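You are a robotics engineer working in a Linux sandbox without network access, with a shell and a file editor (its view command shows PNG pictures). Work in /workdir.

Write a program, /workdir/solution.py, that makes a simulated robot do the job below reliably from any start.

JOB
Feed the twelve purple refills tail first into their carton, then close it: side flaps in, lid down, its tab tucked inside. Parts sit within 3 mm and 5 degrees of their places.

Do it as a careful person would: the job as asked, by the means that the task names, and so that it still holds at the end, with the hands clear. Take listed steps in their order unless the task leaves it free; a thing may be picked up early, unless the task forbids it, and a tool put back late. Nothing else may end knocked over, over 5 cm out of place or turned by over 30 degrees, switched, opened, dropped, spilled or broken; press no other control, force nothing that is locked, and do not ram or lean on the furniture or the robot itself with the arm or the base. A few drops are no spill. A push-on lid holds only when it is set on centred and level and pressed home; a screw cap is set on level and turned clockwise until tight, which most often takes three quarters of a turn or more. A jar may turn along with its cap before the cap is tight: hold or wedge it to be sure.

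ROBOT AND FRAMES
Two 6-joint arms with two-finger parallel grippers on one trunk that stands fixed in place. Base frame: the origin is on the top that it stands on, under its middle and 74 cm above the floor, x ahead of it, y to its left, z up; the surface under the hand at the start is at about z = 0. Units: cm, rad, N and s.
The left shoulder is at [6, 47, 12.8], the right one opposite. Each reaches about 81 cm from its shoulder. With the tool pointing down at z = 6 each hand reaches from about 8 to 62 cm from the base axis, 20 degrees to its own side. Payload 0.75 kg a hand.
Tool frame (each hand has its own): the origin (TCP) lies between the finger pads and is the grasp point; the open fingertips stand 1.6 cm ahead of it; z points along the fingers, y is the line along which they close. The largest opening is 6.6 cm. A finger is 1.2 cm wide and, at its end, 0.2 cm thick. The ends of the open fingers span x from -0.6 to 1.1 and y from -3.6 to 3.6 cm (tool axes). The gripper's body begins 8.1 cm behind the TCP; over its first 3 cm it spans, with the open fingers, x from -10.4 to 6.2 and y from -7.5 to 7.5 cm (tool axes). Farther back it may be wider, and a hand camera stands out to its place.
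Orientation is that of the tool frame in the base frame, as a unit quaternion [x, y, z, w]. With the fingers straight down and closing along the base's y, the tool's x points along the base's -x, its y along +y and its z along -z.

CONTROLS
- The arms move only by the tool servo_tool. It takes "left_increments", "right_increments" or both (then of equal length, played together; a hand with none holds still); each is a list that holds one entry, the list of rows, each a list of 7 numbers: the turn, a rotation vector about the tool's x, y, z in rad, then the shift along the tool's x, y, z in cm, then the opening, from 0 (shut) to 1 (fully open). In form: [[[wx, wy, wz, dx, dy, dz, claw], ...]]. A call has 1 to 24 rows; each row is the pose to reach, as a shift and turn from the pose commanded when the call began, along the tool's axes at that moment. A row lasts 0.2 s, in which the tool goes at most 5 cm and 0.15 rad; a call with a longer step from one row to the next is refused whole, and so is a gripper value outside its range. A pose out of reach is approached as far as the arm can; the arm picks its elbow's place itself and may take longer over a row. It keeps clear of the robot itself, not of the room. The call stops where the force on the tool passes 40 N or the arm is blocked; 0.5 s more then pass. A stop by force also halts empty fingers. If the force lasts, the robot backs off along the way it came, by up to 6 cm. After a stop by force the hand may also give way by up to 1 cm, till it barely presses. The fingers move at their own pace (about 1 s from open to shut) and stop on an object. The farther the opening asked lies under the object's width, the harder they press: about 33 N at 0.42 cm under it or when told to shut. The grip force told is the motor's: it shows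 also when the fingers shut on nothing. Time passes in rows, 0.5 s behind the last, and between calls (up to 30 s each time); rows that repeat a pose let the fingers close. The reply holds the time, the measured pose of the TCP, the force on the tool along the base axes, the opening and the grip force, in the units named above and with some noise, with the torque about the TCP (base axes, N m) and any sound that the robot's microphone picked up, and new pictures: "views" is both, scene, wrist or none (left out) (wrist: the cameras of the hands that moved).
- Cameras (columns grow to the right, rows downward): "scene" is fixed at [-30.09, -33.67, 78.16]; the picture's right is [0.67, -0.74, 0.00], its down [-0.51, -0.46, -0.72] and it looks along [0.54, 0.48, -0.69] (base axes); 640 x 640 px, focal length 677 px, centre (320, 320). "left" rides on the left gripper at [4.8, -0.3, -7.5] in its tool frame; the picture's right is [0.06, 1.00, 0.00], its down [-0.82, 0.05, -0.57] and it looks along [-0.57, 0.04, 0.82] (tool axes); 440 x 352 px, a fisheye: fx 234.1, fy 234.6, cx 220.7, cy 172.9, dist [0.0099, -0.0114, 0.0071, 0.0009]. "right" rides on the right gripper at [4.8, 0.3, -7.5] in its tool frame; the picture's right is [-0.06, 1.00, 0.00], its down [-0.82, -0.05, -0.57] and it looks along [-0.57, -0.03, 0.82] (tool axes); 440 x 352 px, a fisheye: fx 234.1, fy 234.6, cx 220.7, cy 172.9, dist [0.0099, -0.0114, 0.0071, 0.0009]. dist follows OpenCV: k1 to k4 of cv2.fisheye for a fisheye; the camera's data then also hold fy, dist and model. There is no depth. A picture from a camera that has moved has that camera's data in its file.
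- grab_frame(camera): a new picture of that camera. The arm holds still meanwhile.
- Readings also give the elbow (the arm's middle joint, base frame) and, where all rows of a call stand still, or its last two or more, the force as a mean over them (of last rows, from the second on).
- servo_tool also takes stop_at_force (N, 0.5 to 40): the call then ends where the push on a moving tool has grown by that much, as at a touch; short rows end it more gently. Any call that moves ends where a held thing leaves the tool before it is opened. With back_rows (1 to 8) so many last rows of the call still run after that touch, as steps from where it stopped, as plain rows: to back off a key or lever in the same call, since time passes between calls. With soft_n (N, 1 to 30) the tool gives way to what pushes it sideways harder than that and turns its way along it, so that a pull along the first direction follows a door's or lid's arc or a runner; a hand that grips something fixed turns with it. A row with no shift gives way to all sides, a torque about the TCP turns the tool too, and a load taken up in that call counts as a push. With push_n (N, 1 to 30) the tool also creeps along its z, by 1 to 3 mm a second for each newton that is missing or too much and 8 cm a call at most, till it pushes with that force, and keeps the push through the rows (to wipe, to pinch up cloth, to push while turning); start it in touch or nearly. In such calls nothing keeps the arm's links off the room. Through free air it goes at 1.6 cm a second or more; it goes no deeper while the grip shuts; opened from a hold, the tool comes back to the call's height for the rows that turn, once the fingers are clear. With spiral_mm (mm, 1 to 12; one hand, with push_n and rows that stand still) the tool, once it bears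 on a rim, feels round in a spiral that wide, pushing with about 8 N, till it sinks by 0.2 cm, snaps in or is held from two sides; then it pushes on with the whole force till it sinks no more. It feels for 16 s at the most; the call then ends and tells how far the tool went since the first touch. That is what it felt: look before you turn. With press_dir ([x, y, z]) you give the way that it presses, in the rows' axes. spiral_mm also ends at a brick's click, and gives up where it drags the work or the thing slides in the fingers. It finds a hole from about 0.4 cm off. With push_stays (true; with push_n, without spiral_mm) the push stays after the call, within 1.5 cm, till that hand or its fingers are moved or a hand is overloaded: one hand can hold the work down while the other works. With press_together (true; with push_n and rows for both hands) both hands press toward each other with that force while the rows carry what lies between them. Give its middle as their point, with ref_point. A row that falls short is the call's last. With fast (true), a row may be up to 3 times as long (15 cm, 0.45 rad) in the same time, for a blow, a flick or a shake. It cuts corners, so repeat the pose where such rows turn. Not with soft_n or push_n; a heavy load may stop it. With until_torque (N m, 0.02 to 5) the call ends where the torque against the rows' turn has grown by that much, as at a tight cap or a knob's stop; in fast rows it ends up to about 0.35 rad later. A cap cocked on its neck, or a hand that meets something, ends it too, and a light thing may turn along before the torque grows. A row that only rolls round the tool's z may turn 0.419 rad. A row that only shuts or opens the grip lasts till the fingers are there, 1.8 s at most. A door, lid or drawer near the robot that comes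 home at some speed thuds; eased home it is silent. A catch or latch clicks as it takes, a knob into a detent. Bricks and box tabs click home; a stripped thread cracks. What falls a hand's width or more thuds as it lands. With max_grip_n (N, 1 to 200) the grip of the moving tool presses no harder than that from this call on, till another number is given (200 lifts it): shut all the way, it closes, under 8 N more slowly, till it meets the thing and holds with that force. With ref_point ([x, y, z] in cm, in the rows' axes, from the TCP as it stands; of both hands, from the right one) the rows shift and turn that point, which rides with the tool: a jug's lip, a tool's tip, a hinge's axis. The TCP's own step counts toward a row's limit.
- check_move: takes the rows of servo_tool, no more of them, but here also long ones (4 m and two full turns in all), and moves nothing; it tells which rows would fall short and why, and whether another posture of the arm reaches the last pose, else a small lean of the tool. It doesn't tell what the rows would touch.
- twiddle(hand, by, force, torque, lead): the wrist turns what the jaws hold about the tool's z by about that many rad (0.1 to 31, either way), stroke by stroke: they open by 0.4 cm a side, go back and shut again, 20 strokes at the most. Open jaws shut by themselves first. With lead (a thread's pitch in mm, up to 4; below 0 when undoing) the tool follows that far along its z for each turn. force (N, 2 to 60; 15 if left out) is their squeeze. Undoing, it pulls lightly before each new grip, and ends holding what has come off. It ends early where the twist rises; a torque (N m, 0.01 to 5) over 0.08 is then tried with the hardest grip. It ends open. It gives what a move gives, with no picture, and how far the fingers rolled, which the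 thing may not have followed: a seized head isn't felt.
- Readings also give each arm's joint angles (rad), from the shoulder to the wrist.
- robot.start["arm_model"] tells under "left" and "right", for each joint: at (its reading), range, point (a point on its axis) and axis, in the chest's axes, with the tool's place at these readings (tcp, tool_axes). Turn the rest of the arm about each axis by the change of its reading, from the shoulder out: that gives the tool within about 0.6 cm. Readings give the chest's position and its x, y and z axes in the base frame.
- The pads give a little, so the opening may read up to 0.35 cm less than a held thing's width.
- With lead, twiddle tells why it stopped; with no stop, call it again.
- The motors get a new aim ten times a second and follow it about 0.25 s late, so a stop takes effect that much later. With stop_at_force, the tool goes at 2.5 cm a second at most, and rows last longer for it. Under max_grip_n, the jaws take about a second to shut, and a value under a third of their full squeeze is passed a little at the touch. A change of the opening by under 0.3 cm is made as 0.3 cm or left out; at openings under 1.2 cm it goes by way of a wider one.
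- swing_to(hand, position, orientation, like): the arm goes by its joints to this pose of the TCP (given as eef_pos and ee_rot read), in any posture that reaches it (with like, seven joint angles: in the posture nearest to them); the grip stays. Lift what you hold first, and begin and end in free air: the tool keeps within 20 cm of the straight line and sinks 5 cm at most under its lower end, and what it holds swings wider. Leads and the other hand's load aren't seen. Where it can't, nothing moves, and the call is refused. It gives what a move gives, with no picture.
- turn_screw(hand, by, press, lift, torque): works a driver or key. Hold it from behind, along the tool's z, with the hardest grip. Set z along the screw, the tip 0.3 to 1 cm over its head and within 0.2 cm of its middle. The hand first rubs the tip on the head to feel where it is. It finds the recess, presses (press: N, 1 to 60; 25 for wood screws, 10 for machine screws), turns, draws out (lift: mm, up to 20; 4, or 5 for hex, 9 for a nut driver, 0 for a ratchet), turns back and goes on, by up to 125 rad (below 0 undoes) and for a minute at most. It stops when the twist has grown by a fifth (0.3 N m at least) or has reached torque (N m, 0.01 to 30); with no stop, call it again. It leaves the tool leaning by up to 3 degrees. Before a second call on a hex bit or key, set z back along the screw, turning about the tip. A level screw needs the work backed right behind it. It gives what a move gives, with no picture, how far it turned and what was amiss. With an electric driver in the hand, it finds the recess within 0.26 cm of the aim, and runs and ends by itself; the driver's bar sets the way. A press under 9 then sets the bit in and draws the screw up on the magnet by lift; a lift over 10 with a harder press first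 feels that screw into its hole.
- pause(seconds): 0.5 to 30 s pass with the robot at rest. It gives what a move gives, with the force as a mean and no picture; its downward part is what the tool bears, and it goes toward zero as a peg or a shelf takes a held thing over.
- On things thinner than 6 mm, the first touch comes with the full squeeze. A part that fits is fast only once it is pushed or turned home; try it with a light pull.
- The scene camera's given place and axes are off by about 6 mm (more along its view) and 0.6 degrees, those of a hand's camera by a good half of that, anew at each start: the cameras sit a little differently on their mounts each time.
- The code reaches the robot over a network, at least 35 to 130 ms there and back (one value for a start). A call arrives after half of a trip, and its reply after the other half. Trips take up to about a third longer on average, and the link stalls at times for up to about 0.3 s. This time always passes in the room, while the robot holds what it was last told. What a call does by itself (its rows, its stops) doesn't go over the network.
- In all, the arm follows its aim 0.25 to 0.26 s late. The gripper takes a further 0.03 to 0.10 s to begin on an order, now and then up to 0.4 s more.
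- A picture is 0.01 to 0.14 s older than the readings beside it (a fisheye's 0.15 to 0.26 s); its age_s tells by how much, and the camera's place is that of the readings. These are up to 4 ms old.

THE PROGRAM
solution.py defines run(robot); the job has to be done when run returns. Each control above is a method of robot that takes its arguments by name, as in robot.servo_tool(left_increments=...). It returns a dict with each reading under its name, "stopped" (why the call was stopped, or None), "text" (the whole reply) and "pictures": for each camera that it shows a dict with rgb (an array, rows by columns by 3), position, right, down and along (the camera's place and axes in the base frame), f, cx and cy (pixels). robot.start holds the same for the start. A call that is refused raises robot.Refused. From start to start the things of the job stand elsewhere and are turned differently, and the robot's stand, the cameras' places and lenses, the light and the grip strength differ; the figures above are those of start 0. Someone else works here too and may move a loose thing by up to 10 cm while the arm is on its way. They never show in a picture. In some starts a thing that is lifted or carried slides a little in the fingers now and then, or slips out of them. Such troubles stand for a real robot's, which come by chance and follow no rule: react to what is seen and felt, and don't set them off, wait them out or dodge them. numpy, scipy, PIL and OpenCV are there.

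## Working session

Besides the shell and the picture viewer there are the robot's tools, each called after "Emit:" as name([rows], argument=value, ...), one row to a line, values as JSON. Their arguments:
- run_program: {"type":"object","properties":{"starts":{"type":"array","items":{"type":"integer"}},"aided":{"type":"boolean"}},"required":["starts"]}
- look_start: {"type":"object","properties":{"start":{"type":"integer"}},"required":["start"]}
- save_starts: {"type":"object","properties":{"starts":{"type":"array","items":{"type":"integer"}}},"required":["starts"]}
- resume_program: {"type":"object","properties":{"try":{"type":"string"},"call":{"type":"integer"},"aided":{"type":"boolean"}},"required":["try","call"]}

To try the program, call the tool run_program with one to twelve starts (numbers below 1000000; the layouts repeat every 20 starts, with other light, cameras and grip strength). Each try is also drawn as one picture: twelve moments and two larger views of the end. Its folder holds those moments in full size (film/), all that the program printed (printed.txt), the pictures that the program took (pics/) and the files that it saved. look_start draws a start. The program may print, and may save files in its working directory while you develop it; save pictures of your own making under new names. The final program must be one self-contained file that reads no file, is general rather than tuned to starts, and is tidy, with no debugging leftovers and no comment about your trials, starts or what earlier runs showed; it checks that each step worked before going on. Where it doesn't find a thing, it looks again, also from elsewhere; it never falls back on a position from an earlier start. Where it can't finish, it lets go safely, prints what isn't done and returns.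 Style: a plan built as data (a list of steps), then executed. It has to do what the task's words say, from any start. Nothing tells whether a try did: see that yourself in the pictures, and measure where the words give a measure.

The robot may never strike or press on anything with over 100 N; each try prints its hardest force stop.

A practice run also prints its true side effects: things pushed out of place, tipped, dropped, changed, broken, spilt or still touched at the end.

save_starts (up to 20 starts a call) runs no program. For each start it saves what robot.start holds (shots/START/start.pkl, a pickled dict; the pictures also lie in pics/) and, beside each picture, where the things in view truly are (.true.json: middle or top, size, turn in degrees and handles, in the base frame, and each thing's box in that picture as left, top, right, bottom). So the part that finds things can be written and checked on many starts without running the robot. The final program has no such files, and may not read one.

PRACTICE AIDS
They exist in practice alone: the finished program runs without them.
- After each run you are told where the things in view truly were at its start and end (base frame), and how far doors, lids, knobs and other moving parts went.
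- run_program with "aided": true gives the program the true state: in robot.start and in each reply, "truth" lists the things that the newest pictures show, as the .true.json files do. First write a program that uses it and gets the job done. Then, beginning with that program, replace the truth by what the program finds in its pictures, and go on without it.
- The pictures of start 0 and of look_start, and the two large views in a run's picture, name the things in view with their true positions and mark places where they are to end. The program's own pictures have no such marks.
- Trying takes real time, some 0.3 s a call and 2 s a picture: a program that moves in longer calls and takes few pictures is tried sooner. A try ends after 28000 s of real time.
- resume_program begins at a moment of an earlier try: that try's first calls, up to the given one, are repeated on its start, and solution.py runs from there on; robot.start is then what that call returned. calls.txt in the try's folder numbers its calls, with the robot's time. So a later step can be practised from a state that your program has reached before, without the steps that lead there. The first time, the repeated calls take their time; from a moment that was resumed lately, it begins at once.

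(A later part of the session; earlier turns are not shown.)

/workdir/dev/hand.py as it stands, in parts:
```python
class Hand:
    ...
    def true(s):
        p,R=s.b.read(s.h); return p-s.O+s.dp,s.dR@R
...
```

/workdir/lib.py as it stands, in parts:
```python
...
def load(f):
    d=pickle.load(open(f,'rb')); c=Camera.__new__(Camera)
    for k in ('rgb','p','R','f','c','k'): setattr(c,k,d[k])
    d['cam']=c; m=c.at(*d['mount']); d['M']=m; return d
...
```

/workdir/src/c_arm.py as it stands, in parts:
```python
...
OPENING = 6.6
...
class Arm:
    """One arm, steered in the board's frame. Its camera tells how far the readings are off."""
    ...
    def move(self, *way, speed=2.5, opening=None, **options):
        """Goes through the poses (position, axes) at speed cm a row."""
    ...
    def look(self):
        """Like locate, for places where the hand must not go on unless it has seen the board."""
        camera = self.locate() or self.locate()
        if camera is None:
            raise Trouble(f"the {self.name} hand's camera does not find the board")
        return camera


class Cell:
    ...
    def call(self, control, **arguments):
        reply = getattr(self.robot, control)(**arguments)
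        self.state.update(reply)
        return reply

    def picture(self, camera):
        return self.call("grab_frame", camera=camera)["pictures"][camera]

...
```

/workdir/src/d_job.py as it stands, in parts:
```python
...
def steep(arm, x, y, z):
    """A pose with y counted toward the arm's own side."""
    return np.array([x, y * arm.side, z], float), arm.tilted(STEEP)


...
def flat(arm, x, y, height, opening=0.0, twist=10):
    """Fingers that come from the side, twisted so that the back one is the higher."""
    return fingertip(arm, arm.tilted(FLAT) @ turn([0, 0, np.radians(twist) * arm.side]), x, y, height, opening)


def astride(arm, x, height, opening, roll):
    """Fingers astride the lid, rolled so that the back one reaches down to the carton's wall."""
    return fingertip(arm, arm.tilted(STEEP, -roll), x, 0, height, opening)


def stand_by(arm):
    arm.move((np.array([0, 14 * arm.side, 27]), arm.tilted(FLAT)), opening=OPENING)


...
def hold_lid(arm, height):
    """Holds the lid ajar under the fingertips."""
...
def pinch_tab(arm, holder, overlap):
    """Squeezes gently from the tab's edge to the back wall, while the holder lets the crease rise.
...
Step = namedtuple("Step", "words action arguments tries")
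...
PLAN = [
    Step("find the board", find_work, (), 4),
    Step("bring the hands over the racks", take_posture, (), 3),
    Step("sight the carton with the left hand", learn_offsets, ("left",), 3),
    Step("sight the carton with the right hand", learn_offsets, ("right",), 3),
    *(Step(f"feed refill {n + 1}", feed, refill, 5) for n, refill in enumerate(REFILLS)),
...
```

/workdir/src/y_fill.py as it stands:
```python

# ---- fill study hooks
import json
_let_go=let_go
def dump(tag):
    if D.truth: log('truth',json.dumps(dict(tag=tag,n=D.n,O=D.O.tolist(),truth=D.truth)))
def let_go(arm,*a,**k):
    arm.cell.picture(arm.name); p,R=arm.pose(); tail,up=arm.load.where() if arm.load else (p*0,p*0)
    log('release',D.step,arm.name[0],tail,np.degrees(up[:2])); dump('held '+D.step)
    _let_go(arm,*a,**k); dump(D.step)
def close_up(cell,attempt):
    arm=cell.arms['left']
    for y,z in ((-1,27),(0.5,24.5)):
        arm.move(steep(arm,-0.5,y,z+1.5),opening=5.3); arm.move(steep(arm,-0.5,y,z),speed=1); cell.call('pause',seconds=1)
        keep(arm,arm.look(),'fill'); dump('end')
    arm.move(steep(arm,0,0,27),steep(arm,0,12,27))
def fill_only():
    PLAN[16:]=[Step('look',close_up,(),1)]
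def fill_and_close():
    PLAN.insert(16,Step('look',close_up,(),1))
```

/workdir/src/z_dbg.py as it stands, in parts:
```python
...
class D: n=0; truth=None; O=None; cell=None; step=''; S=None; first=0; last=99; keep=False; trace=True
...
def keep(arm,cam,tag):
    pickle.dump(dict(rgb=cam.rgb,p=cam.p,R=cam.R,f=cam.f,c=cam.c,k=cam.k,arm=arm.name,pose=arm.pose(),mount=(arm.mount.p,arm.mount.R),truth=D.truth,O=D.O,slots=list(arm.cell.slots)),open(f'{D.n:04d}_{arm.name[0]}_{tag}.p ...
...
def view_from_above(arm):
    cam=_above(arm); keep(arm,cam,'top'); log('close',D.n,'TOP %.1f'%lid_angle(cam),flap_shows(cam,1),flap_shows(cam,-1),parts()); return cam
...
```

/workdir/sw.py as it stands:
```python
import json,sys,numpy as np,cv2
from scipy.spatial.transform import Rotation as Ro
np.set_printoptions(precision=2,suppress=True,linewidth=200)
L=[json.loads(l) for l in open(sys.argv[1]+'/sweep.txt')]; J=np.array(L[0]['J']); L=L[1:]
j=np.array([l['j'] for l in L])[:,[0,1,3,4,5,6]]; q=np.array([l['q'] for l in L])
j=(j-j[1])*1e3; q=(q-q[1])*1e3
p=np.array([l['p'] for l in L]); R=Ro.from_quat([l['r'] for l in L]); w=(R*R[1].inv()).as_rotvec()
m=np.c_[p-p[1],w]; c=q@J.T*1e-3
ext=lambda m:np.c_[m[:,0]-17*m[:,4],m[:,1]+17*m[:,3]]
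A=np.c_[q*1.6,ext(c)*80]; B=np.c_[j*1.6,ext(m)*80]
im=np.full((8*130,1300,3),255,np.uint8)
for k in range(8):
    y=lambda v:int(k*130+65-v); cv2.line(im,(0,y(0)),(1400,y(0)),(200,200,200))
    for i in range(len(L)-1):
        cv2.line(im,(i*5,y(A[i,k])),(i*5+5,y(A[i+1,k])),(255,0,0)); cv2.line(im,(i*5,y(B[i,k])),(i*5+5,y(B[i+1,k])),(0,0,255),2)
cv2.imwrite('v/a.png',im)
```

```bash
cd /workdir; python3 fs.py held runs/075_* | cut -c1-230; head -60 runs/075_start1021/creep.txt
```

```text
075_start1021
   held l [ 1.38 -1.26  3.72] [ 1.72 -0.56] ['1.7,-1.3,12.7|88-17']
  1  t-0.1,0.0 L 1.7,1.0|88+0 R 
   held r [1.15 1.24 3.69] [1.58 0.66] ['1.3,1.4,12.6|88+23']
  2  t-0.1,0.0 L 1.8,1.0|88+0 R 1.4,1.0|88+0
   held r [0.77 1.23 2.93] [1.82 0.41] ['1.0,1.3,11.9|88+0']
  3  t-0.1,0.1 L 1.8,0.9|88+0 R 1.5,1.1|88+0 1.0,1.3|88-3
   held l [ 0.4  -1.28  3.16] [ 2.   -0.23] ['0.7,-1.4,12.1|88-6']
  4  t-0.1,-0.1 L 1.9,1.0|88+0 0.8,1.2|87+4 R 1.5,1.0|88-1 1.1,1.2|88+0
   held l [ 0.01 -1.23  2.4 ] [ 2.33 -0.7 ] ['0.4,-1.4,11.4|88-9']
  5  t-0.1,0.0 L 1.8,1.0|88-2 0.9,1.2|86+5 0.4,1.2|86+2 R 1.5,1.0|88-3 0.8,1.2|87+5
   held r [-0.32  1.34  2.52] [1.69 0.72] ['-0.1,1.4,11.4|88+21']
  6 c0.0,0.0 t-0.1,0.0 L 0.9,1.2|87+5 0.5,1.2|87+1 R 1.5,1.0|88-3 0.8,1.2|87+5 0.1,1.2|86-1
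   held r [-0.67  1.22  2.58] [2.   0.58] ['-0.4,1.3,11.5|88+2']
  7 c0.0,0.0 t-0.1,0.0 L 0.4,1.1|87-2 R 1.5,1.0|88-4 0.9,1.3|87+3 0.2,1.2|87-3 -0.2,1.3|87-2
   held l [-1.   -1.17  2.56] [ 1.79 -0.77] ['-0.7,-1.4,11.6|88-17']
  8  t-0.1,0.0 L 1.8,1.0|88-2 0.9,1.2|87+5 0.4,1.2|87-1 -0.6,1.1|87+1 R 1.5,1.0|88-3 0.9,1.2|87+4 0.2,1.2|87-2 -0.2,1.2|87-2
   held l [-1.34 -1.22  2.55] [ 2.09 -0.41] ['-1.0,-1.3,11.6|88-12']
  9  t-0.1,0.0 L 1.8,1.0|88-3 0.9,1.3|87+3 0.4,1.2|87-2 -0.3,1.2|86+6 -0.8,1.3|86+1 R 1.5,1.0|88-3 0.9,1.2|88+2 0.2,1.2|87-2 -0.3,1.2|86+3
   held r [-1.7   1.24  2.5 ] [1.65 0.55] ['-1.5,1.3,11.4|88+16']
  10 c0.0,0.1 t-0.1,0.1 L 0.4,1.1|87-2 -0.3,1.1|86+6 -0.8,1.2|86+1 R 1.5,1.1|88-3 0.9,1.3|88+2 0.3,1.3|87-2 -0.3,1.3|87+3 -1.1,1.3|86+0
   held r [-2.03  1.27  3.83] [ 1.35 -0.09] ['-1.8,1.2,12.8|89-11']
  11 c-0.1,0.1 t-0.1,0.1 L -0.3,1.1|86+7 -0.9,1.2|86-1 R 1.5,1.1|88-3 0.9,1.3|88+2 0.2,1.3|87-2 -0.3,1.3|87+4 -1.0,1.3|86-7 -1.8,1.3|88-1
   held l [-2.08 -1.29  3.99] [1.93 0.96] ['-1.8,-1.2,13.0|88+23']
  12  t-0.1,-0.1 L 1.8,1.0|89-5 1.0,1.3|88+3 0.3,1.3|88-11 -0.3,1.3|88+2 -1.0,1.3|88-5 -1.6,1.3|87+0 R 1.5,1.0|88-2 1.0,1.2|88+2 0.3,1.2|88-2 -0.2,1.2|88+2 -0.9,1.1|88-7 -1.5,1.2|88+5
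  end  t-0.1,-0.1 L 1.8,1.0|89-5 1.0,1.3|88+3 0.3,1.3|88-11 -0.3,1.3|88+2 -1.0,1.3|88-5 -1.6,1.3|87+0 R 1.5,1.0|88-2 1.0,1.2|88+2 0.3,1.2|88-2 -0.2,1.2|88+2 -0.9,1.1|88-7 -1.5,1.2|88+5
  end  t-0.1,-0.1 L 1.8,1.0|89-5 1.0,1.3|88+3 0.3,1.3|88-11 -0.3,1.3|88+2 -1.0,1.3|88-5 -1.6,1.3|87+0 R 1.5,1.0|88-2 1.0,1.2|88+2 0.3,1.2|88-2 -0.2,1.2|88+2 -0.9,1.1|88-7 -1.5,1.2|88+5
075_start1384
   held l [ 1.43 -1.27  3.53] [ 2.01 -0.89] ['1.7,-1.4,12.4|88-16']
  1  t-0.1,0.0 L 1.8,0.9|88+0 R 
   held r [1.08 1.28 3.69] [2.19 0.69] ['1.5,1.4,12.6|88+27']
  2  t-0.1,0.0 L -0.2,0.8|101+176 R -0.7,1.0|100+179
075_start3013
   held l [ 1.44 -1.15  3.73] [ 1.56 -0.42] ['1.7,-1.3,12.6|89-2']
  1  t-0.1,-0.1 L 1.4,1.3|+179 R 
   held r [1.19 1.27 3.71] [2.05 0.58] ['1.4,1.4,12.6|87+16']
  2  t-0.1,0.0 L 1.9,1.3|88+0 R 1.5,1.1|87+1
   held r [0.8  1.29 4.11] [ 1.41 -0.91] ['1.0,1.2,13.1|88-24']
  3  t-0.1,0.1 L 1.9,1.2|88+0 R 1.5,1.2|87+1 0.9,1.3|88+1
   held l [ 0.44 -1.26  2.86] [ 2.23 -0.56] ['0.8,-1.4,11.7|88-8']
  4 c0.0,0.0 t-0.0,-0.1 L 1.9,1.3|88-1 0.9,1.2|87+2 R 1.1,1.2|87+0
   held l [-0.01 -1.21  2.38] [ 2.14 -1.  ] ['0.3,-1.4,11.3|87-16']
  5 c0.0,0.0 t-0.1,0.0 L 0.9,1.1|86+8 0.4,1.2|86+2 R 1.0,1.2|87+2
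   held r [-0.29  1.16  2.55] [1.62 1.01] ['-0.1,1.3,11.5|88+33']
  6 c0.0,0.0 t-0.0,0.0 L 0.5,1.2|87+0 R 1.1,1.3|87+3 0.2,1.1|86-2
   held r [-0.68  0.94  3.59] [0.95 0.07] ['-0.6,1.0,12.6|89+11']
  7 c0.0,0.1 t-0.0,0.1 L 0.5,1.1|87-1 R 1.1,1.3|87+4 0.3,1.2|87-1 -0.2,1.0|87+0
   held l [-1.   -1.26  3.77] [1.99 0.64] ['-0.7,-1.2,12.7|88+19']
  8 c0.0,-0.1 t-0.0,0.0 L 0.6,1.3|87-1 -0.4,1.3|86+5 R 0.3,1.1|86-1 -0.1,0.8|86+1
   held l [-1.42 -1.23  3.48] [1.79 0.31] ['-1.2,-1.2,12.4|88+24']
  9 c0.0,-0.1 t-0.0,0.0 L 0.6,1.3|87-1 -0.4,1.3|86+5 -0.9,1.3|86+3 R -0.1,0.8|86+1
   held r [-1.67  1.28  2.56] [1.89 1.  ] ['-1.5,1.4,11.4|88+24']
  10 c-0.1,0.0 t-0.1,0.0 L 0.5,1.3|87-1 -0.5,1.2|86+4 -0.9,1.2|86+2 R 0.3,1.1|86-2 -0.2,0.9|86+1 -1.3,1.1|86+0
   held r [-2.    1.24  2.98] [1.95 0.78] ['-1.8,1.3,12.0|88+24']
  11 c-0.1,0.0 t-0.1,0.0 L 0.5,1.3|87-1 -0.4,1.2|86+2 -1.1,1.2|86-7 R -0.2,0.9|86+4 -1.0,1.2|86-7 -1.5,1.2|86-1
   held l [-2.01 -1.11  2.87] [ 1.95 -0.73] ['-1.7,-1.2,11.8|88-28']
  12 c0.1,-0.1 t-0.0,-0.1 L 0.6,1.4|-24 -0.2,1.3|89-6 -0.7,1.3|88-4 -1.4,1.0|87+1 R 0.6,1.2|89+2 0.1,1.0|89+20 -0.7,1.2|88+0 -1.1,1.2|88+3
  end  t-0.0,-0.1 L 2.0,1.3|-60 1.3,1.3|+2 0.6,1.4|-24 -0.2,1.3|89-6 -0.7,1.3|88-4 -1.4,1.0|87+1 R 1.9,1.2|+0 1.3,1.2|+17 0.6,1.2|89+2 0.1,1.0|89+20 -0.7,1.2|88+0 -1.1,1.2|88+3
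  end  t-0.0,-0.1 L 2.0,1.3|-60 1.3,1.3|+2 0.6,1.4|-24 -0.2,1.3|89-6 -0.7,1.3|88-4 -1.4,1.0|87+1 R 1.9,1.2|+0 1.3,1.2|+17 0.6,1.2|89+2 0.1,1.0|89+20 -0.7,1.2|88+0 -1.1,1.2|88+3
feed refill 1 y 0 -0.20 [ 1.19 -0.97  4.35] [1.46 0.06]
feed refill 1 y 1 -0.19 [ 1.16 -0.98  4.2 ] [ 1.59 -0.02]
feed refill 1 y 2 -0.25 [ 1.16 -0.92  3.96] [ 1.77 -0.34]
feed refill 1 y 3 -0.28 [ 1.16 -0.89  3.81] [ 1.83 -0.55]
feed refill 1 y 4 -0.22 [ 1.18 -0.95  3.68] [ 1.9  -0.62]
feed refill 1 y 5 -0.09 [ 1.26 -1.08  3.73] [ 1.85 -0.52]
feed refill 1 y 6 -0.03 [ 1.32 -1.14  3.71] [ 1.88 -0.55]
feed refill 1 x 0 -0.05 [ 1.32 -1.14  3.71] [ 1.88 -0.55]
feed refill 1 y 0 -0.08 [ 1.32 -1.14  3.71] [ 1.88 -0.55]
feed refill 1 y 1 -0.05 [ 1.35 -1.17  3.73] [ 1.75 -0.53]
feed refill 1 y 2 -0.05 [ 1.36 -1.17  3.74] [ 1.72 -0.56]
feed refill 1 y 3 0.04 [ 1.38 -1.26  3.72] [ 1.72 -0.56]
feed refill 1 x 0 0.04 [ 1.38 -1.26  3.72] [ 1.72 -0.56]
feed refill 2 y 0 0.26 [0.78 0.91 4.26] [1.3  0.09]
feed refill 2 y 1 0.25 [0.77 0.92 4.02] [1.35 0.23]
feed refill 2 y 2 0.30 [0.74 0.87 3.9 ] [1.47 0.41]
feed refill 2 y 3 0.28 [0.83 0.89 3.74] [1.42 0.66]
feed refill 2 y 4 0.15 [0.89 1.02 3.71] [1.39 0.69]
feed refill 2 y 5 -0.01 [0.98 1.18 3.77] [1.32 0.55]
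feed refill 2 x 0 -0.02 [0.98 1.18 3.77] [1.32 0.55]
feed refill 2 y 0 0.04 [0.98 1.18 3.77] [1.32 0.55]
feed refill 2 x 0 0.13 [0.98 1.18 3.77] [1.32 0.55]
feed refill 2 x 1 0.14 [0.97 1.16 3.74] [1.39 0.69]
feed refill 2 x 2 0.12 [0.99 1.21 3.75] [1.32 0.55]
feed refill 2 x 3 0.11 [1.   1.22 3.76] [1.32 0.55]
feed refill 2 x 4 0.20 [0.91 1.24 3.7 ] [1.49 0.58]
feed refill 2 x 5 0.21 [0.9  1.26 3.72] [1.49 0.58]
feed refill 2 x 6 0.11 [1.   1.23 3.69] [1.58 0.66]
feed refill 2 x 7 0.08 [1.03 1.27 3.72] [1.58 0.66]
feed refill 2 x 8 -0.04 [1.15 1.24 3.69] [1.58 0.66]
feed refill 3 y 0 0.14 [0.28 1.03 3.58] [1.43 0.08]
feed refill 3 y 1 0.13 [0.27 1.04 3.39] [1.57 0.15]
feed refill 3 y 2 0.15 [0.28 1.02 3.38] [1.57 0.15]
feed refill 3 y 3 0.17 [0.29 1.   3.25] [1.54 0.33]
feed refill 3 y 4 0.20 [0.3  0.97 3.11] [1.56 0.51]
feed refill 3 y 5 0.18 [0.39 0.99 2.92] [1.53 0.69]
feed refill 3 y 6 0.14 [0.43 1.03 2.87] [1.46 0.76]
feed refill 3 y 7 -0.01 [0.48 1.18 2.93] [1.45 0.47]
feed refill 3 x 0 0.09 [0.48 1.18 2.93] [1.45 0.47]
feed refill 3 x 1 0.10 [0.47 1.24 2.92] [1.53 0.4 ]
feed refill 3 x 2 0.08 [0.49 1.21 2.93] [1.48 0.5 ]
feed refill 3 x 3 0.08 [0.49 1.22 2.92] [1.48 0.5 ]
feed refill 3 x 4 0.12 [0.45 1.25 2.91] [1.63 0.5 ]
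feed refill 3 x 5 0.12 [0.45 1.25 2.91] [1.63 0.5 ]
feed refill 3 x 6 0.15 [0.42 1.24 2.86] [1.87 0.47]
feed refill 3 x 7 0.13 [0.44 1.25 2.86] [1.87 0.47]
feed refill 3 x 8 0.01 [0.56 1.26 2.9 ] [1.88 0.48]
feed refill 3 y 0 -0.04 [0.56 1.26 2.9 ] [1.88 0.48]
feed refill 3 y 1 -0.04 [0.57 1.26 2.91] [1.88 0.48]
feed refill 3 y 2 -0.05 [0.57 1.27 2.92] [1.88 0.48]
feed refill 3 y 3 -0.05 [0.58 1.27 2.92] [1.88 0.48]
feed refill 3 y 4 -0.10 [0.62 1.32 2.93] [1.83 0.33]
feed refill 3 y 5 -0.05 [0.6  1.27 2.94] [1.96 0.41]
feed refill 3 y 6 -0.04 [0.62 1.26 2.93] [1.9  0.41]
feed refill 3 y 7 -0.04 [0.61 1.26 2.93] [1.96 0.41]
feed refill 3 y 8 -0.03 [0.61 1.25 2.92] [1.96 0.41]
feed refill 3 x 0 0.11 [0.61 1.25 2.92] [1.96 0.41]
feed refill 3 x 1 -0.05 [0.77 1.23 2.93] [1.82 0.41]
feed refill 4 y 0 -0.05 [-0.14 -1.12  3.68] [1.92 0.39]
feed refill 4 x 0 0.40 [-0.14 -1.12  3.68] [1.92 0.39]
```

```bash
cd /workdir; ./st.sh 075_start1021 16; cat > src/e53.py <<'EOF'
D.trace=False
def rows(tag):
    dump(tag)
def show(cell,attempt,tag):
    arm=cell.arms['left']
    for y,z in ((-1,27),(0.5,24.5)):
        arm.move(steep(arm,-0.5,y,z+1.5),opening=5.3); arm.move(steep(arm,-0.5,y,z),speed=1); cell.call('pause',seconds=1)
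        keep(arm,arm.look(),'fill'); dump(tag)
    arm.move(steep(arm,0,0,27),steep(arm,0,12,27))
_gl=Arm.glide
def glide(self,*a,**k):
    _gl(self,*a,**k); self.cell.picture(self.name); dump(sys._getframe(1).f_code.co_name+str(D.n))
Arm.glide=glide
def fake_tuck(cell,attempt):
    left, right = cell.arms.values()
    left.move(steep(left, 0, 12, 28), opening=OPENING)
    hold_lid(right, 1.4)
    with suppress(Trouble): pinch_tab(left, right, .5)
    left.glide(astride(left, -3.5, 1.5, 6.6, 12), 6.6, pressing=True)
    left.move(steep(left, 0, 4, 27), opening=OPENING, max_grip_n=200)
    right.glide(flat(right, -1.0, 1.2, 0.9))
    right.glide(flat(right, -1.2, 1.2, 3), pressing=True)
    stand_by(right)
    view_from_above(left); dump('after')
    left.move(steep(left, 0, 12, 28), opening=OPENING)
def reopen(cell,attempt):
    left, right = cell.arms.values()
    right.move(flat(right,-3.5,5,1.3),opening=0); right.move(flat(right,-3.5,1.2,1.0),speed=1)
    right.move(flat(right,-1,1.2,1.3),flat(right,1,1.2,2.2),flat(right,2.8,1.2,2.2),speed=.3)
    cell.picture('right'); dump('open')
    right.move(flat(right,0,1.2,3),speed=.2); stand_by(right)
PLAN[19:]=[Step('fake',fake_tuck,(),1),Step('reopen',reopen,(),1),Step('show',show,('end',),1)]
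EOF
./mk.sh a_geo.py b_board.py c_arm.py d_job.py z_dbg.py y_fill.py s_state.py e53.py; python3 -c "import solution"; tail -25 runs/075_start1021/calls.txt
```

```text
/workdir/runs/075_start1021/state_16_539.txt
524 610.0 s servo_tool
525 611.0 s servo_tool
526 611.9 s servo_tool
527 612.9 s servo_tool
528 613.9 s servo_tool
529 614.9 s servo_tool
530 615.8 s servo_tool
531 616.8 s servo_tool
532 617.8 s servo_tool
533 618.8 s servo_tool
534 618.8 s grab_frame
535 620.4 s servo_tool
536 621.8 s servo_tool
537 622.9 s servo_tool
538 623.0 s grab_frame
539 624.8 s servo_tool
540 626.8 s servo_tool
541 627.8 s servo_tool
542 629.3 s pause
543 629.4 s grab_frame
544 630.4 s servo_tool
545 631.6 s servo_tool
546 633.1 s pause
547 633.2 s grab_frame
548 635.4 s servo_tool
```

Emit:
resume_program(try="075_start1021", call=539, aided=true)

```text
start 1021: the program ran to its end; ended at 756 s after 117 calls; force stops 0; side effects: none; picture: runs/076_start1021/film.png
truly, at the start (base frame, cm): purple ink refill middle [14.8, 14.0, 10.3], turned 180.0 degrees; purple ink refill middle [22.8, 14.0, 10.3], turned 180.0 degrees; purple ink refill middle [14.8, 18.5, 10.3], turned 180.0 degrees; purple ink refill middle [22.8, 18.5, 10.3], turned 180.0 degrees; purple ink refill middle [14.8, 23.0, 10.3], turned 180.0 degrees; purple ink refill middle [22.8, 23.0, 10.3], turned 180.0 degrees; purple ink refill middle [14.8, -13.0, 10.3], turned 180.0 degrees; purple ink refill middle [22.8, -13.0, 10.3], turned 180.0 degrees; purple ink refill middle [14.8, -17.5, 10.3], turned 180.0 degrees; purple ink refill middle [22.8, -17.5, 10.3], turned 180.0 degrees; purple ink refill middle [14.8, -22.0, 10.3], turned 180.0 degrees; purple ink refill middle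 [22.8, -22.0, 10.3], turned 180.0 degrees; purple ink carton tuck tab middle [23.4, 0.5, 24.1], turned to 12.0 degrees (shut 100.0, open 0.0); purple ink carton lid middle [22.0, 0.5, 21.7], turned to 122.0 degrees (shut 0.0, open 150.0); purple ink carton left flap middle [19.0, 3.6, 21.1], turned to 112.0 degrees (shut 0.0, open 140.0); purple ink carton right flap middle [19.0, -2.7, 21.0], turned to 118.0 degrees (shut 0.0, open 140.0)
truly, at the end (base frame, cm): purple ink refill middle [17.6, -0.7, 10.5], turned -6.0 degrees; purple ink refill middle [16.8, -0.8, 10.5], turned -165.0 degrees; purple ink refill middle [18.9, -0.7, 10.5], turned -6.0 degrees; purple ink refill middle [18.2, -0.7, 10.5], turned -3.0 degrees; purple ink refill middle [20.6, -0.5, 10.5], turned -3.0 degrees; purple ink refill middle [19.6, -0.7, 10.5], turned 0.0 degrees; purple ink refill middle [17.6, 1.8, 10.5], turned 172.0 degrees; purple ink refill middle [17.0, 1.7, 10.5], turned 0.0 degrees; purple ink refill middle [18.4, 1.7, 10.5], turned -5.0 degrees; purple ink refill middle [20.3, 1.6, 10.5], turned -3.0 degrees; purple ink refill middle [19.7, 1.8, 10.5], turned 1.0 degrees; purple ink carton left flap middle [19.0, 2.4, 20.8], turned to 39.4 degrees (shut 0.0, open 140.0); purple ink carton tuck tab middle [20.2, 0.5, 24.6], turned to 58.2 degrees (shut 100.0, open 0.0); purple ink carton lid middle [20.9, 0.5, 22.1], turned to 86.0 degrees (shut 0.0, open 150.0); purple ink carton right flap middle [19.0, -1.4, 20.8], turned to 39.3 degrees (shut 0.0, open 140.0); purple ink refill carton middle [18.8, 0.5, 10.7], turned -90.0 degrees
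truly, parts that move: purple ink carton tuck tab turns from 100 (shut) to 0 (open) degrees: 12 at the start, 11.9 to 100 on the way, 58.2 at the end; purple ink carton lid turns from 0 (shut) to 150 (open) degrees: 122 at the start, -0 to 128 on the way, 86 at the end; purple ink carton left flap turns from 0 (shut) to 140 (open) degrees: 112 at the start, 1.4 to 127.2 on the way, 39.4 at the end; purple ink carton right flap turns from 0 (shut) to 140 (open) degrees: 118 at the start, 1.4 to 118.2 on the way, 39.3 at the end
[626] STOP fake stopped in row 5 (left hand): the held thing left the tool; the comman
Done: twelve refills are in the carton, and it is closed.
lef 39.4 lid 86 rig 39.3 tuc 58.2 [2.1 0. ]
```

```bash
cd /workdir; python3 fs.py steps runs/076_* | cut -c1-250
```

```text
076_start1021
  lower_lid568  t-0.1,-0.1 L 1.8,1.1|89-5 1.0,1.3|88+3 0.3,1.3|88-11 -0.3,1.3|88+2 -1.0,1.3|88-6 -1.6,1.3|87+0 R 1.6,1.0|88-2 1.0,1.2|88+4 0.4,1.2|88-3 -0.2,1.2|88+3 -0.8,1.1|87-7 -1.5,1.2|88+6
  lower_lid570  t-0.1,-0.1 L 1.8,1.1|89-5 1.0,1.3|88+3 0.3,1.3|88-11 -0.3,1.3|88+2 -1.0,1.3|88-6 -1.6,1.3|87+0 R 1.6,1.0|88-2 1.0,1.2|88+4 0.4,1.2|88-3 -0.2,1.2|88+4 -0.8,1.1|87-7 -1.5,1.2|88+6
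  lower_lid572  t-0.4,0.0 L 1.7,1.0|+174 0.8,1.3|89+17 0.2,1.3|89-22 -0.5,1.3|89+10 -1.1,1.3|89-9 -2.2,1.3|91+176 R 1.4,1.0|+39 0.9,1.2|+67 0.2,1.2|89+0 -0.3,1.2|89+16 -1.0,1.2|89-9 -1.6,1.2|89+20
  meet_lid581  t-0.7,-0.1 L 1.2,1.0|94-179 0.3,1.4|93-175 -0.3,1.2|93-180 -1.0,1.4|93-175 -1.6,1.3|93-179 -2.3,1.4|92-174 R 0.9,1.0|94-177 0.3,1.1|94-173 -0.3,1.2|93-176 -0.9,1.1|93-173 -1.5,1.2|93-175 -2.1,1.1|93-173
  lower_lid585  t-0.4,-0.1 L 1.2,1.0|93+177 0.4,1.3|93-179 -0.3,1.2|93+174 -0.9,1.3|92-179 -1.5,1.2|92+175 -2.2,1.3|92-179 R 1.0,1.0|93+179 0.4,1.1|93-176 -0.2,1.2|92-180 -0.8,1.1|92-177 -1.4,1.2|92-180 -2.0,1.1|92-177
  press_lid587  t-0.0,-0.1 L 2.0,1.1|89-6 1.1,1.3|88+2 0.5,1.3|88-10 -0.2,1.3|87+1 -0.8,1.3|87-6 -1.4,1.3|87-1 R 1.7,1.0|89-3 1.2,1.2|88+2 0.5,1.2|88-4 0.0,1.2|88+3 -0.7,1.2|87-7 -1.3,1.2|87+4
  press_lid589  t-0.0,-0.1 L 2.0,1.1|89-5 1.1,1.3|88+3 0.5,1.3|88-10 -0.2,1.3|87+1 -0.8,1.3|87-5 -1.4,1.3|87+0 R 1.7,1.0|88-3 1.2,1.2|88+3 0.5,1.2|88-4 0.0,1.2|88+3 -0.7,1.2|87-7 -1.3,1.2|87+5
  meet_lid603  t-0.0,-0.1 L 2.0,1.1|89-5 1.1,1.3|88+3 0.5,1.3|88-10 -0.2,1.3|87+1 -0.8,1.3|87-5 -1.4,1.3|87+0 R 1.7,1.0|89-3 1.2,1.2|88+3 0.5,1.2|88-4 0.0,1.2|88+3 -0.7,1.2|87-7 -1.3,1.2|87+4
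  hold_lid605  t-0.0,-0.1 L 2.0,1.1|89-4 1.1,1.3|88+3 0.5,1.3|88-10 -0.2,1.3|87+2 -0.8,1.3|87-5 -1.4,1.3|87+0 R 1.7,1.0|89-3 1.2,1.2|88+3 0.5,1.2|88-4 0.0,1.2|88+3 -0.7,1.2|87-7 -1.3,1.2|87+5
  pinch_tab623  t-0.1,-0.1 L 1.8,1.0|-11 1.0,1.3|89+1 0.4,1.3|89-14 -0.3,1.3|88+0 -1.0,1.3|88-10 -1.6,1.3|88-2 R 1.6,1.0|89-7 1.1,1.2|89+3 0.4,1.2|88-6 -0.2,1.2|88+3 -0.8,1.2|88-9 -1.4,1.2|88+5
  pinch_tab625  t-0.5,0.0 L 1.2,1.0|94+178 0.4,1.3|93-179 -0.3,1.1|93+175 -0.9,1.3|92-179 -1.6,1.2|92+176 -2.2,1.3|92-179 R 0.9,1.1|93+179 0.4,1.2|93-176 -0.3,1.3|93-180 -0.8,1.2|93-177 -1.5,1.3|92-180 -2.1,1.2|92-177
  pinch_tab629  t-0.0,0.0 L 1.4,0.9|92+177 0.6,1.3|91-179 0.0,1.1|91+170 -0.7,1.3|91-178 -1.3,1.2|91+169 -2.0,1.3|-176 R 1.2,1.1|92+177 0.6,1.2|92-173 0.0,1.3|91+179 -0.6,1.2|91-174 -1.2,1.3|91+179 -1.8,1.2|91-171
  fake_tuck631  t-0.0,0.0 L 1.4,0.9|92+176 0.6,1.3|92-179 0.0,1.1|92+169 -0.7,1.3|91-179 -1.3,1.2|91+169 -2.0,1.3|-177 R 1.2,1.1|92+177 0.6,1.2|92-173 0.0,1.3|91+179 -0.6,1.2|91-174 -1.2,1.3|91+178 -1.8,1.2|91-172
  fake_tuck634  t-0.0,0.0 L 1.8,1.0|+179 0.8,1.2|-97 0.1,1.2|-98 -0.6,1.3|-143 -1.2,1.2|-132 -2.0,1.3|-168 R 1.5,1.1|-10 0.9,1.3|+4 0.1,1.3|-41 -0.4,1.2|-23 -1.2,1.3|-164 -1.8,1.2|-161
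  fake_tuck636  t-0.0,0.0 L 1.8,1.0|+150 0.8,1.2|+151 0.1,1.2|+150 -0.6,1.3|+151 -1.2,1.2|+150 -2.0,1.3|+151 R 1.4,1.1|+151 0.9,1.3|+152 0.1,1.3|+151 -0.4,1.2|+151 -1.2,1.3|+150 -1.8,1.2|+152
  after  t-0.0,0.0 L 1.8,1.0|+178 0.8,1.2|+178 0.1,1.2|+178 -0.6,1.3|+178 -1.2,1.2|+177 -2.0,1.3|+178 R 1.4,1.1|+178 0.9,1.3|+175 0.1,1.3|+178 -0.4,1.2|+176 -1.2,1.3|+178 -1.8,1.2|+176
  open  t-0.0,0.0 L 1.8,1.0|+35 0.8,1.2|+36 0.2,1.1|+35 -0.6,1.2|+36 -1.2,1.2|+35 -2.0,1.3|+35 R 1.5,1.1|+35 0.9,1.3|+36 0.1,1.3|+35 -0.4,1.2|+36 -1.2,1.3|+33 -1.8,1.2|+38
  end  t-0.0,0.0 L 1.8,1.0|+177 0.8,1.2|+176 0.1,1.2|+177 -0.6,1.2|+177 -1.2,1.2|+178 -2.0,1.3|+177 R 1.5,1.1|+177 0.9,1.3|+175 0.1,1.3|+177 -0.4,1.2|+176 -1.2,1.3|+178 -1.8,1.2|+177
  end  t-0.0,0.0 L 1.8,1.0|+177 0.8,1.2|-180 0.1,1.2|+174 -0.6,1.2|+177 -1.2,1.2|+174 -2.0,1.3|+15 R 1.5,1.1|+177 0.9,1.3|-179 0.1,1.3|+177 -0.4,1.2|+175 -1.2,1.3|-8 -1.8,1.2|-180
```

```bash
cd /workdir; python3 - <<'EOF'
import json
j=json.load(open('start0/pics/000_scene.json')); print(j.keys())
import glob
f=sorted(glob.glob('shots/0/*true.json')+glob.glob('shots/0/pics/*true.json')); print(f)
T=json.load(open(f[0]))
T=T if isinstance(T,list) else T.get('things',T)
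seen=set()
for t in T:
    if t['name'] not in seen: print(t); seen.add(t['name'])
EOF
head -5 runs/075_start1021/held.txt; cat tv.py; ls runs/075_start1021 runs/076_start1021
```

```text
dict_keys(['position', 'right', 'down', 'along', 'f', 'cx', 'cy', 'age_s'])
['shots/0/pics/000_left.true.json', 'shots/0/pics/000_right.true.json', 'shots/0/pics/000_scene.true.json']
{'name': 'purple ink refill', 'centre': [14.8, 14.0, 10.3], 'size': [18.0, 2.7, 0.4], 'yaw': 180.0, 'tilt': 90, 'foot_top_z': [1.3, 19.3], 'box': [226, -69, 292, -26]}
{'name': 'purple ink carton tuck tab', 'centre': [23.4, 0.5, 24.1], 'handles': [[23.6, 0.5, 24.6]], 'moves': 'turns', 'axis': [0.0, -1.0, 0.0], 'pivot': [23.2, 0.5, 23.5], 'now': 12.0, 'shut_open': [100.0, 0.0], 'box': [16, 51, 86, 83]}
{'name': 'purple ink carton lid', 'centre': [22.0, 0.5, 21.7], 'handles': [[23.1, 0.5, 23.3]], 'moves': 'turns', 'axis': [0.0, 1.0, 0.0], 'pivot': [20.9, 0.5, 20.1], 'now': 122.0, 'shut_open': [0.0, 150.0], 'box': [22, 9, 108, 72]}
{'name': 'purple ink carton right flap', 'centre': [19.0, -2.7, 21.0], 'handles': [[18.8, -3.1, 21.7]], 'moves': 'turns', 'axis': [1.0, 0.0, 0.0], 'pivot': [18.8, -2.2, 20.1], 'now': 118.0, 'shut_open': [0.0, 140.0], 'box': [-4, -33, 70, 52]}
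{'name': 'purple ink carton left flap', 'centre': [19.0, 3.6, 21.1], 'handles': [[18.8, 3.9, 21.7]], 'moves': 'turns', 'axis': [-1.0, 0.0, 0.0], 'pivot': [18.8, 3.2, 20.1], 'now': 112.0, 'shut_open': [0.0, 140.0], 'box': [81, -45, 124, 23]}
41 feed refill 1 l mouth [ 0.04 -0.02 -0.1 ] 90 w 0.09 33N
78 feed refill 2 r mouth [ 0.    0.   -0.18] 90 w 0.03 33N
119 feed refill 3 r mouth [ 0.06  0.08 -0.14] 89 w 0.03 33N
172 feed refill 4 l mouth [-0.01 -0.08 -0.17] 90 w 0.06 33N
213 feed refill 5 l mouth [ 0.02 -0.04 -0.12] 90 w 0.06 33N
exec(open('lib.py').read())
ims=[]
for f in sys.argv[1:]:
    d=load(f); c=d['cam']; im=ortho(c,[0,0,19.5],[0,-1,0],[-1,0,0],(-3,3),(-2.8,2.8),.0125).astype(float)
    im=(255*np.clip(im/np.percentile(im,97),0,1)**.7).astype(np.uint8)
    for x in range(-2,3): r=int((2.8-x)/.0125); cv2.line(im,(0,r),(12,r),(255,255,0),1)
    ims.append(label(im,f[5:-4]))
grid(ims,min(4,len(ims)))
runs/075_start1021:
0543_l_fill.pkl
0547_l_fill.pkl
calls.txt
carry.txt
creep.txt
film
film.png
held.txt
locate.txt
log.txt
pics
printed.txt
release.txt
solution.py
state_16_539.txt
state_4_27.txt
truth.txt

runs/076_start1021:
0593_l_top.pkl
0639_l_top.pkl
0651_l_fill.pkl
0655_l_fill.pkl
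calls.txt
close.txt
extra.txt
film
film.png
locate.txt
log.txt
pics
printed.txt
solution.py
state_16_539.txt
state_19_593.txt
truth.txt
```

```bash
cd /workdir; python3 tv.py runs/075_start1021/0547_l_fill.pkl runs/076_start1021/0655_l_fill.pkl runs/072_start1021/*fill.pkl; ls runs/075_start1021/pics | head -30
```

```text
000_left.json
000_left.png
000_right.json
000_right.png
000_scene.json
000_scene.png
001_scene.json
001_scene.png
007_left.json
007_left.png
008_left.json
008_left.png
010_left.json
010_left.png
014_right.json
014_right.png
015_right.json
015_right.png
017_right.json
017_right.png
022_left.json
022_left.png
024_left.json
024_left.png
028_right.json
028_right.png
031_right.json
031_right.png
035_scene.json
035_scene.png
```

View /workdir/v/a.png

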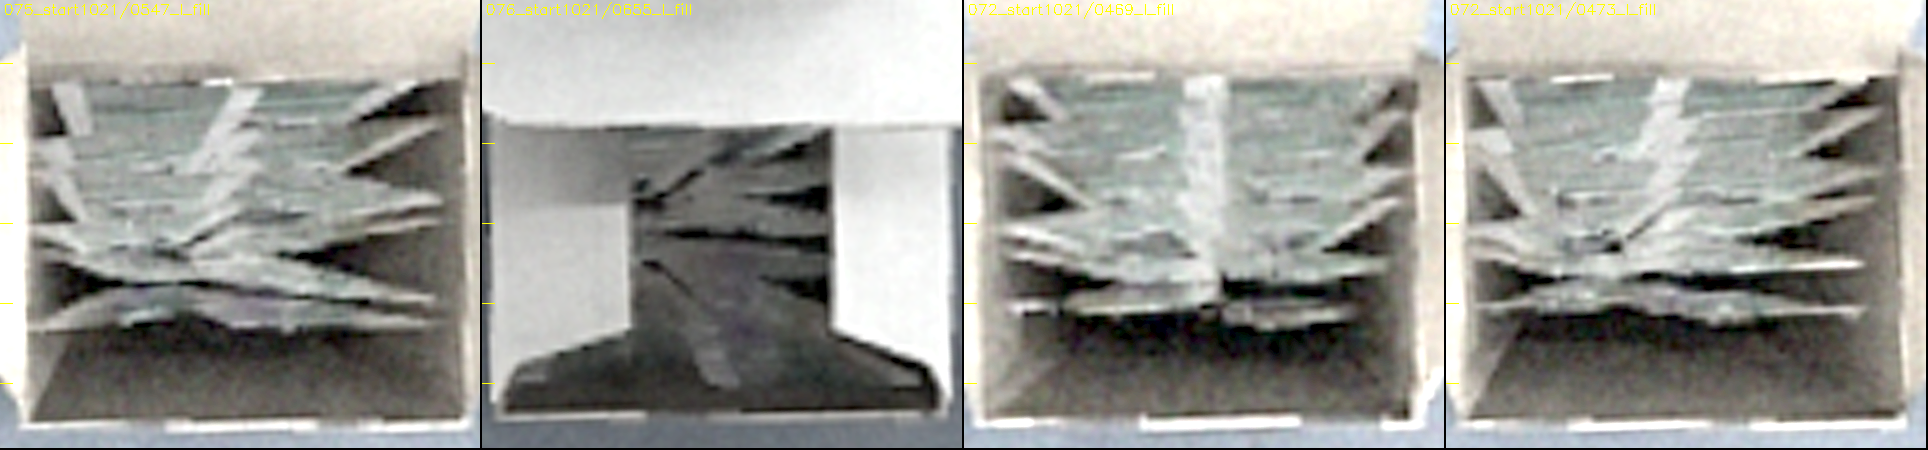

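```bash
cd /workdir; python3 sw.py runs/073_start1021; cp v/a.png v/b.png; python3 sw.py runs/074_start1021; grep -n "def sweep" -A14 runs/073_start1021/solution.py | tail -16
```

```text
1193:def sweep(cell,attempt,hand):
1194-    arm=cell.arms[hand]
1195-    arm.move(steep(arm,0,10,29),steep(arm,-0.5,0,25),opening=0); arm.move(steep(arm,0,-0.5,23.5),speed=.5)
1196-    J=arm.jacobian(arm.joints()); log('sweep',json.dumps(dict(hand=hand,J=J.tolist(),axes=cell.axes.tolist())))
1197-    p0,R0=arm.aim; q=-arm.slack.copy(); 
1198-    def go(tag):
1199-        s=J@q; arm.play([(p0+s[:3],turn(s[3:])@R0,arm.slack)]*2); st=cell.state
1200-        log('sweep',json.dumps(dict(tag=tag,q=q.tolist(),p=list(st[hand+'_eef_pos']),r=list(st[hand+'_ee_rot']),j=list(st[hand+'_joint angles']),t=st['clock'])))
1201-    go(-1); go(-1)
1202-    for j in range(6):
1203-        d=0.001*(1.5 if j==1 else 1)
1204-        for s in [1]*10+[-1]*20+[1]*14:
1205-            q[j]+=s*d; go(j)
1206-        q[j]-=4*d; go(j)
1207-    arm.move(steep(arm,0,0,27),steep(arm,0,22,28))
```

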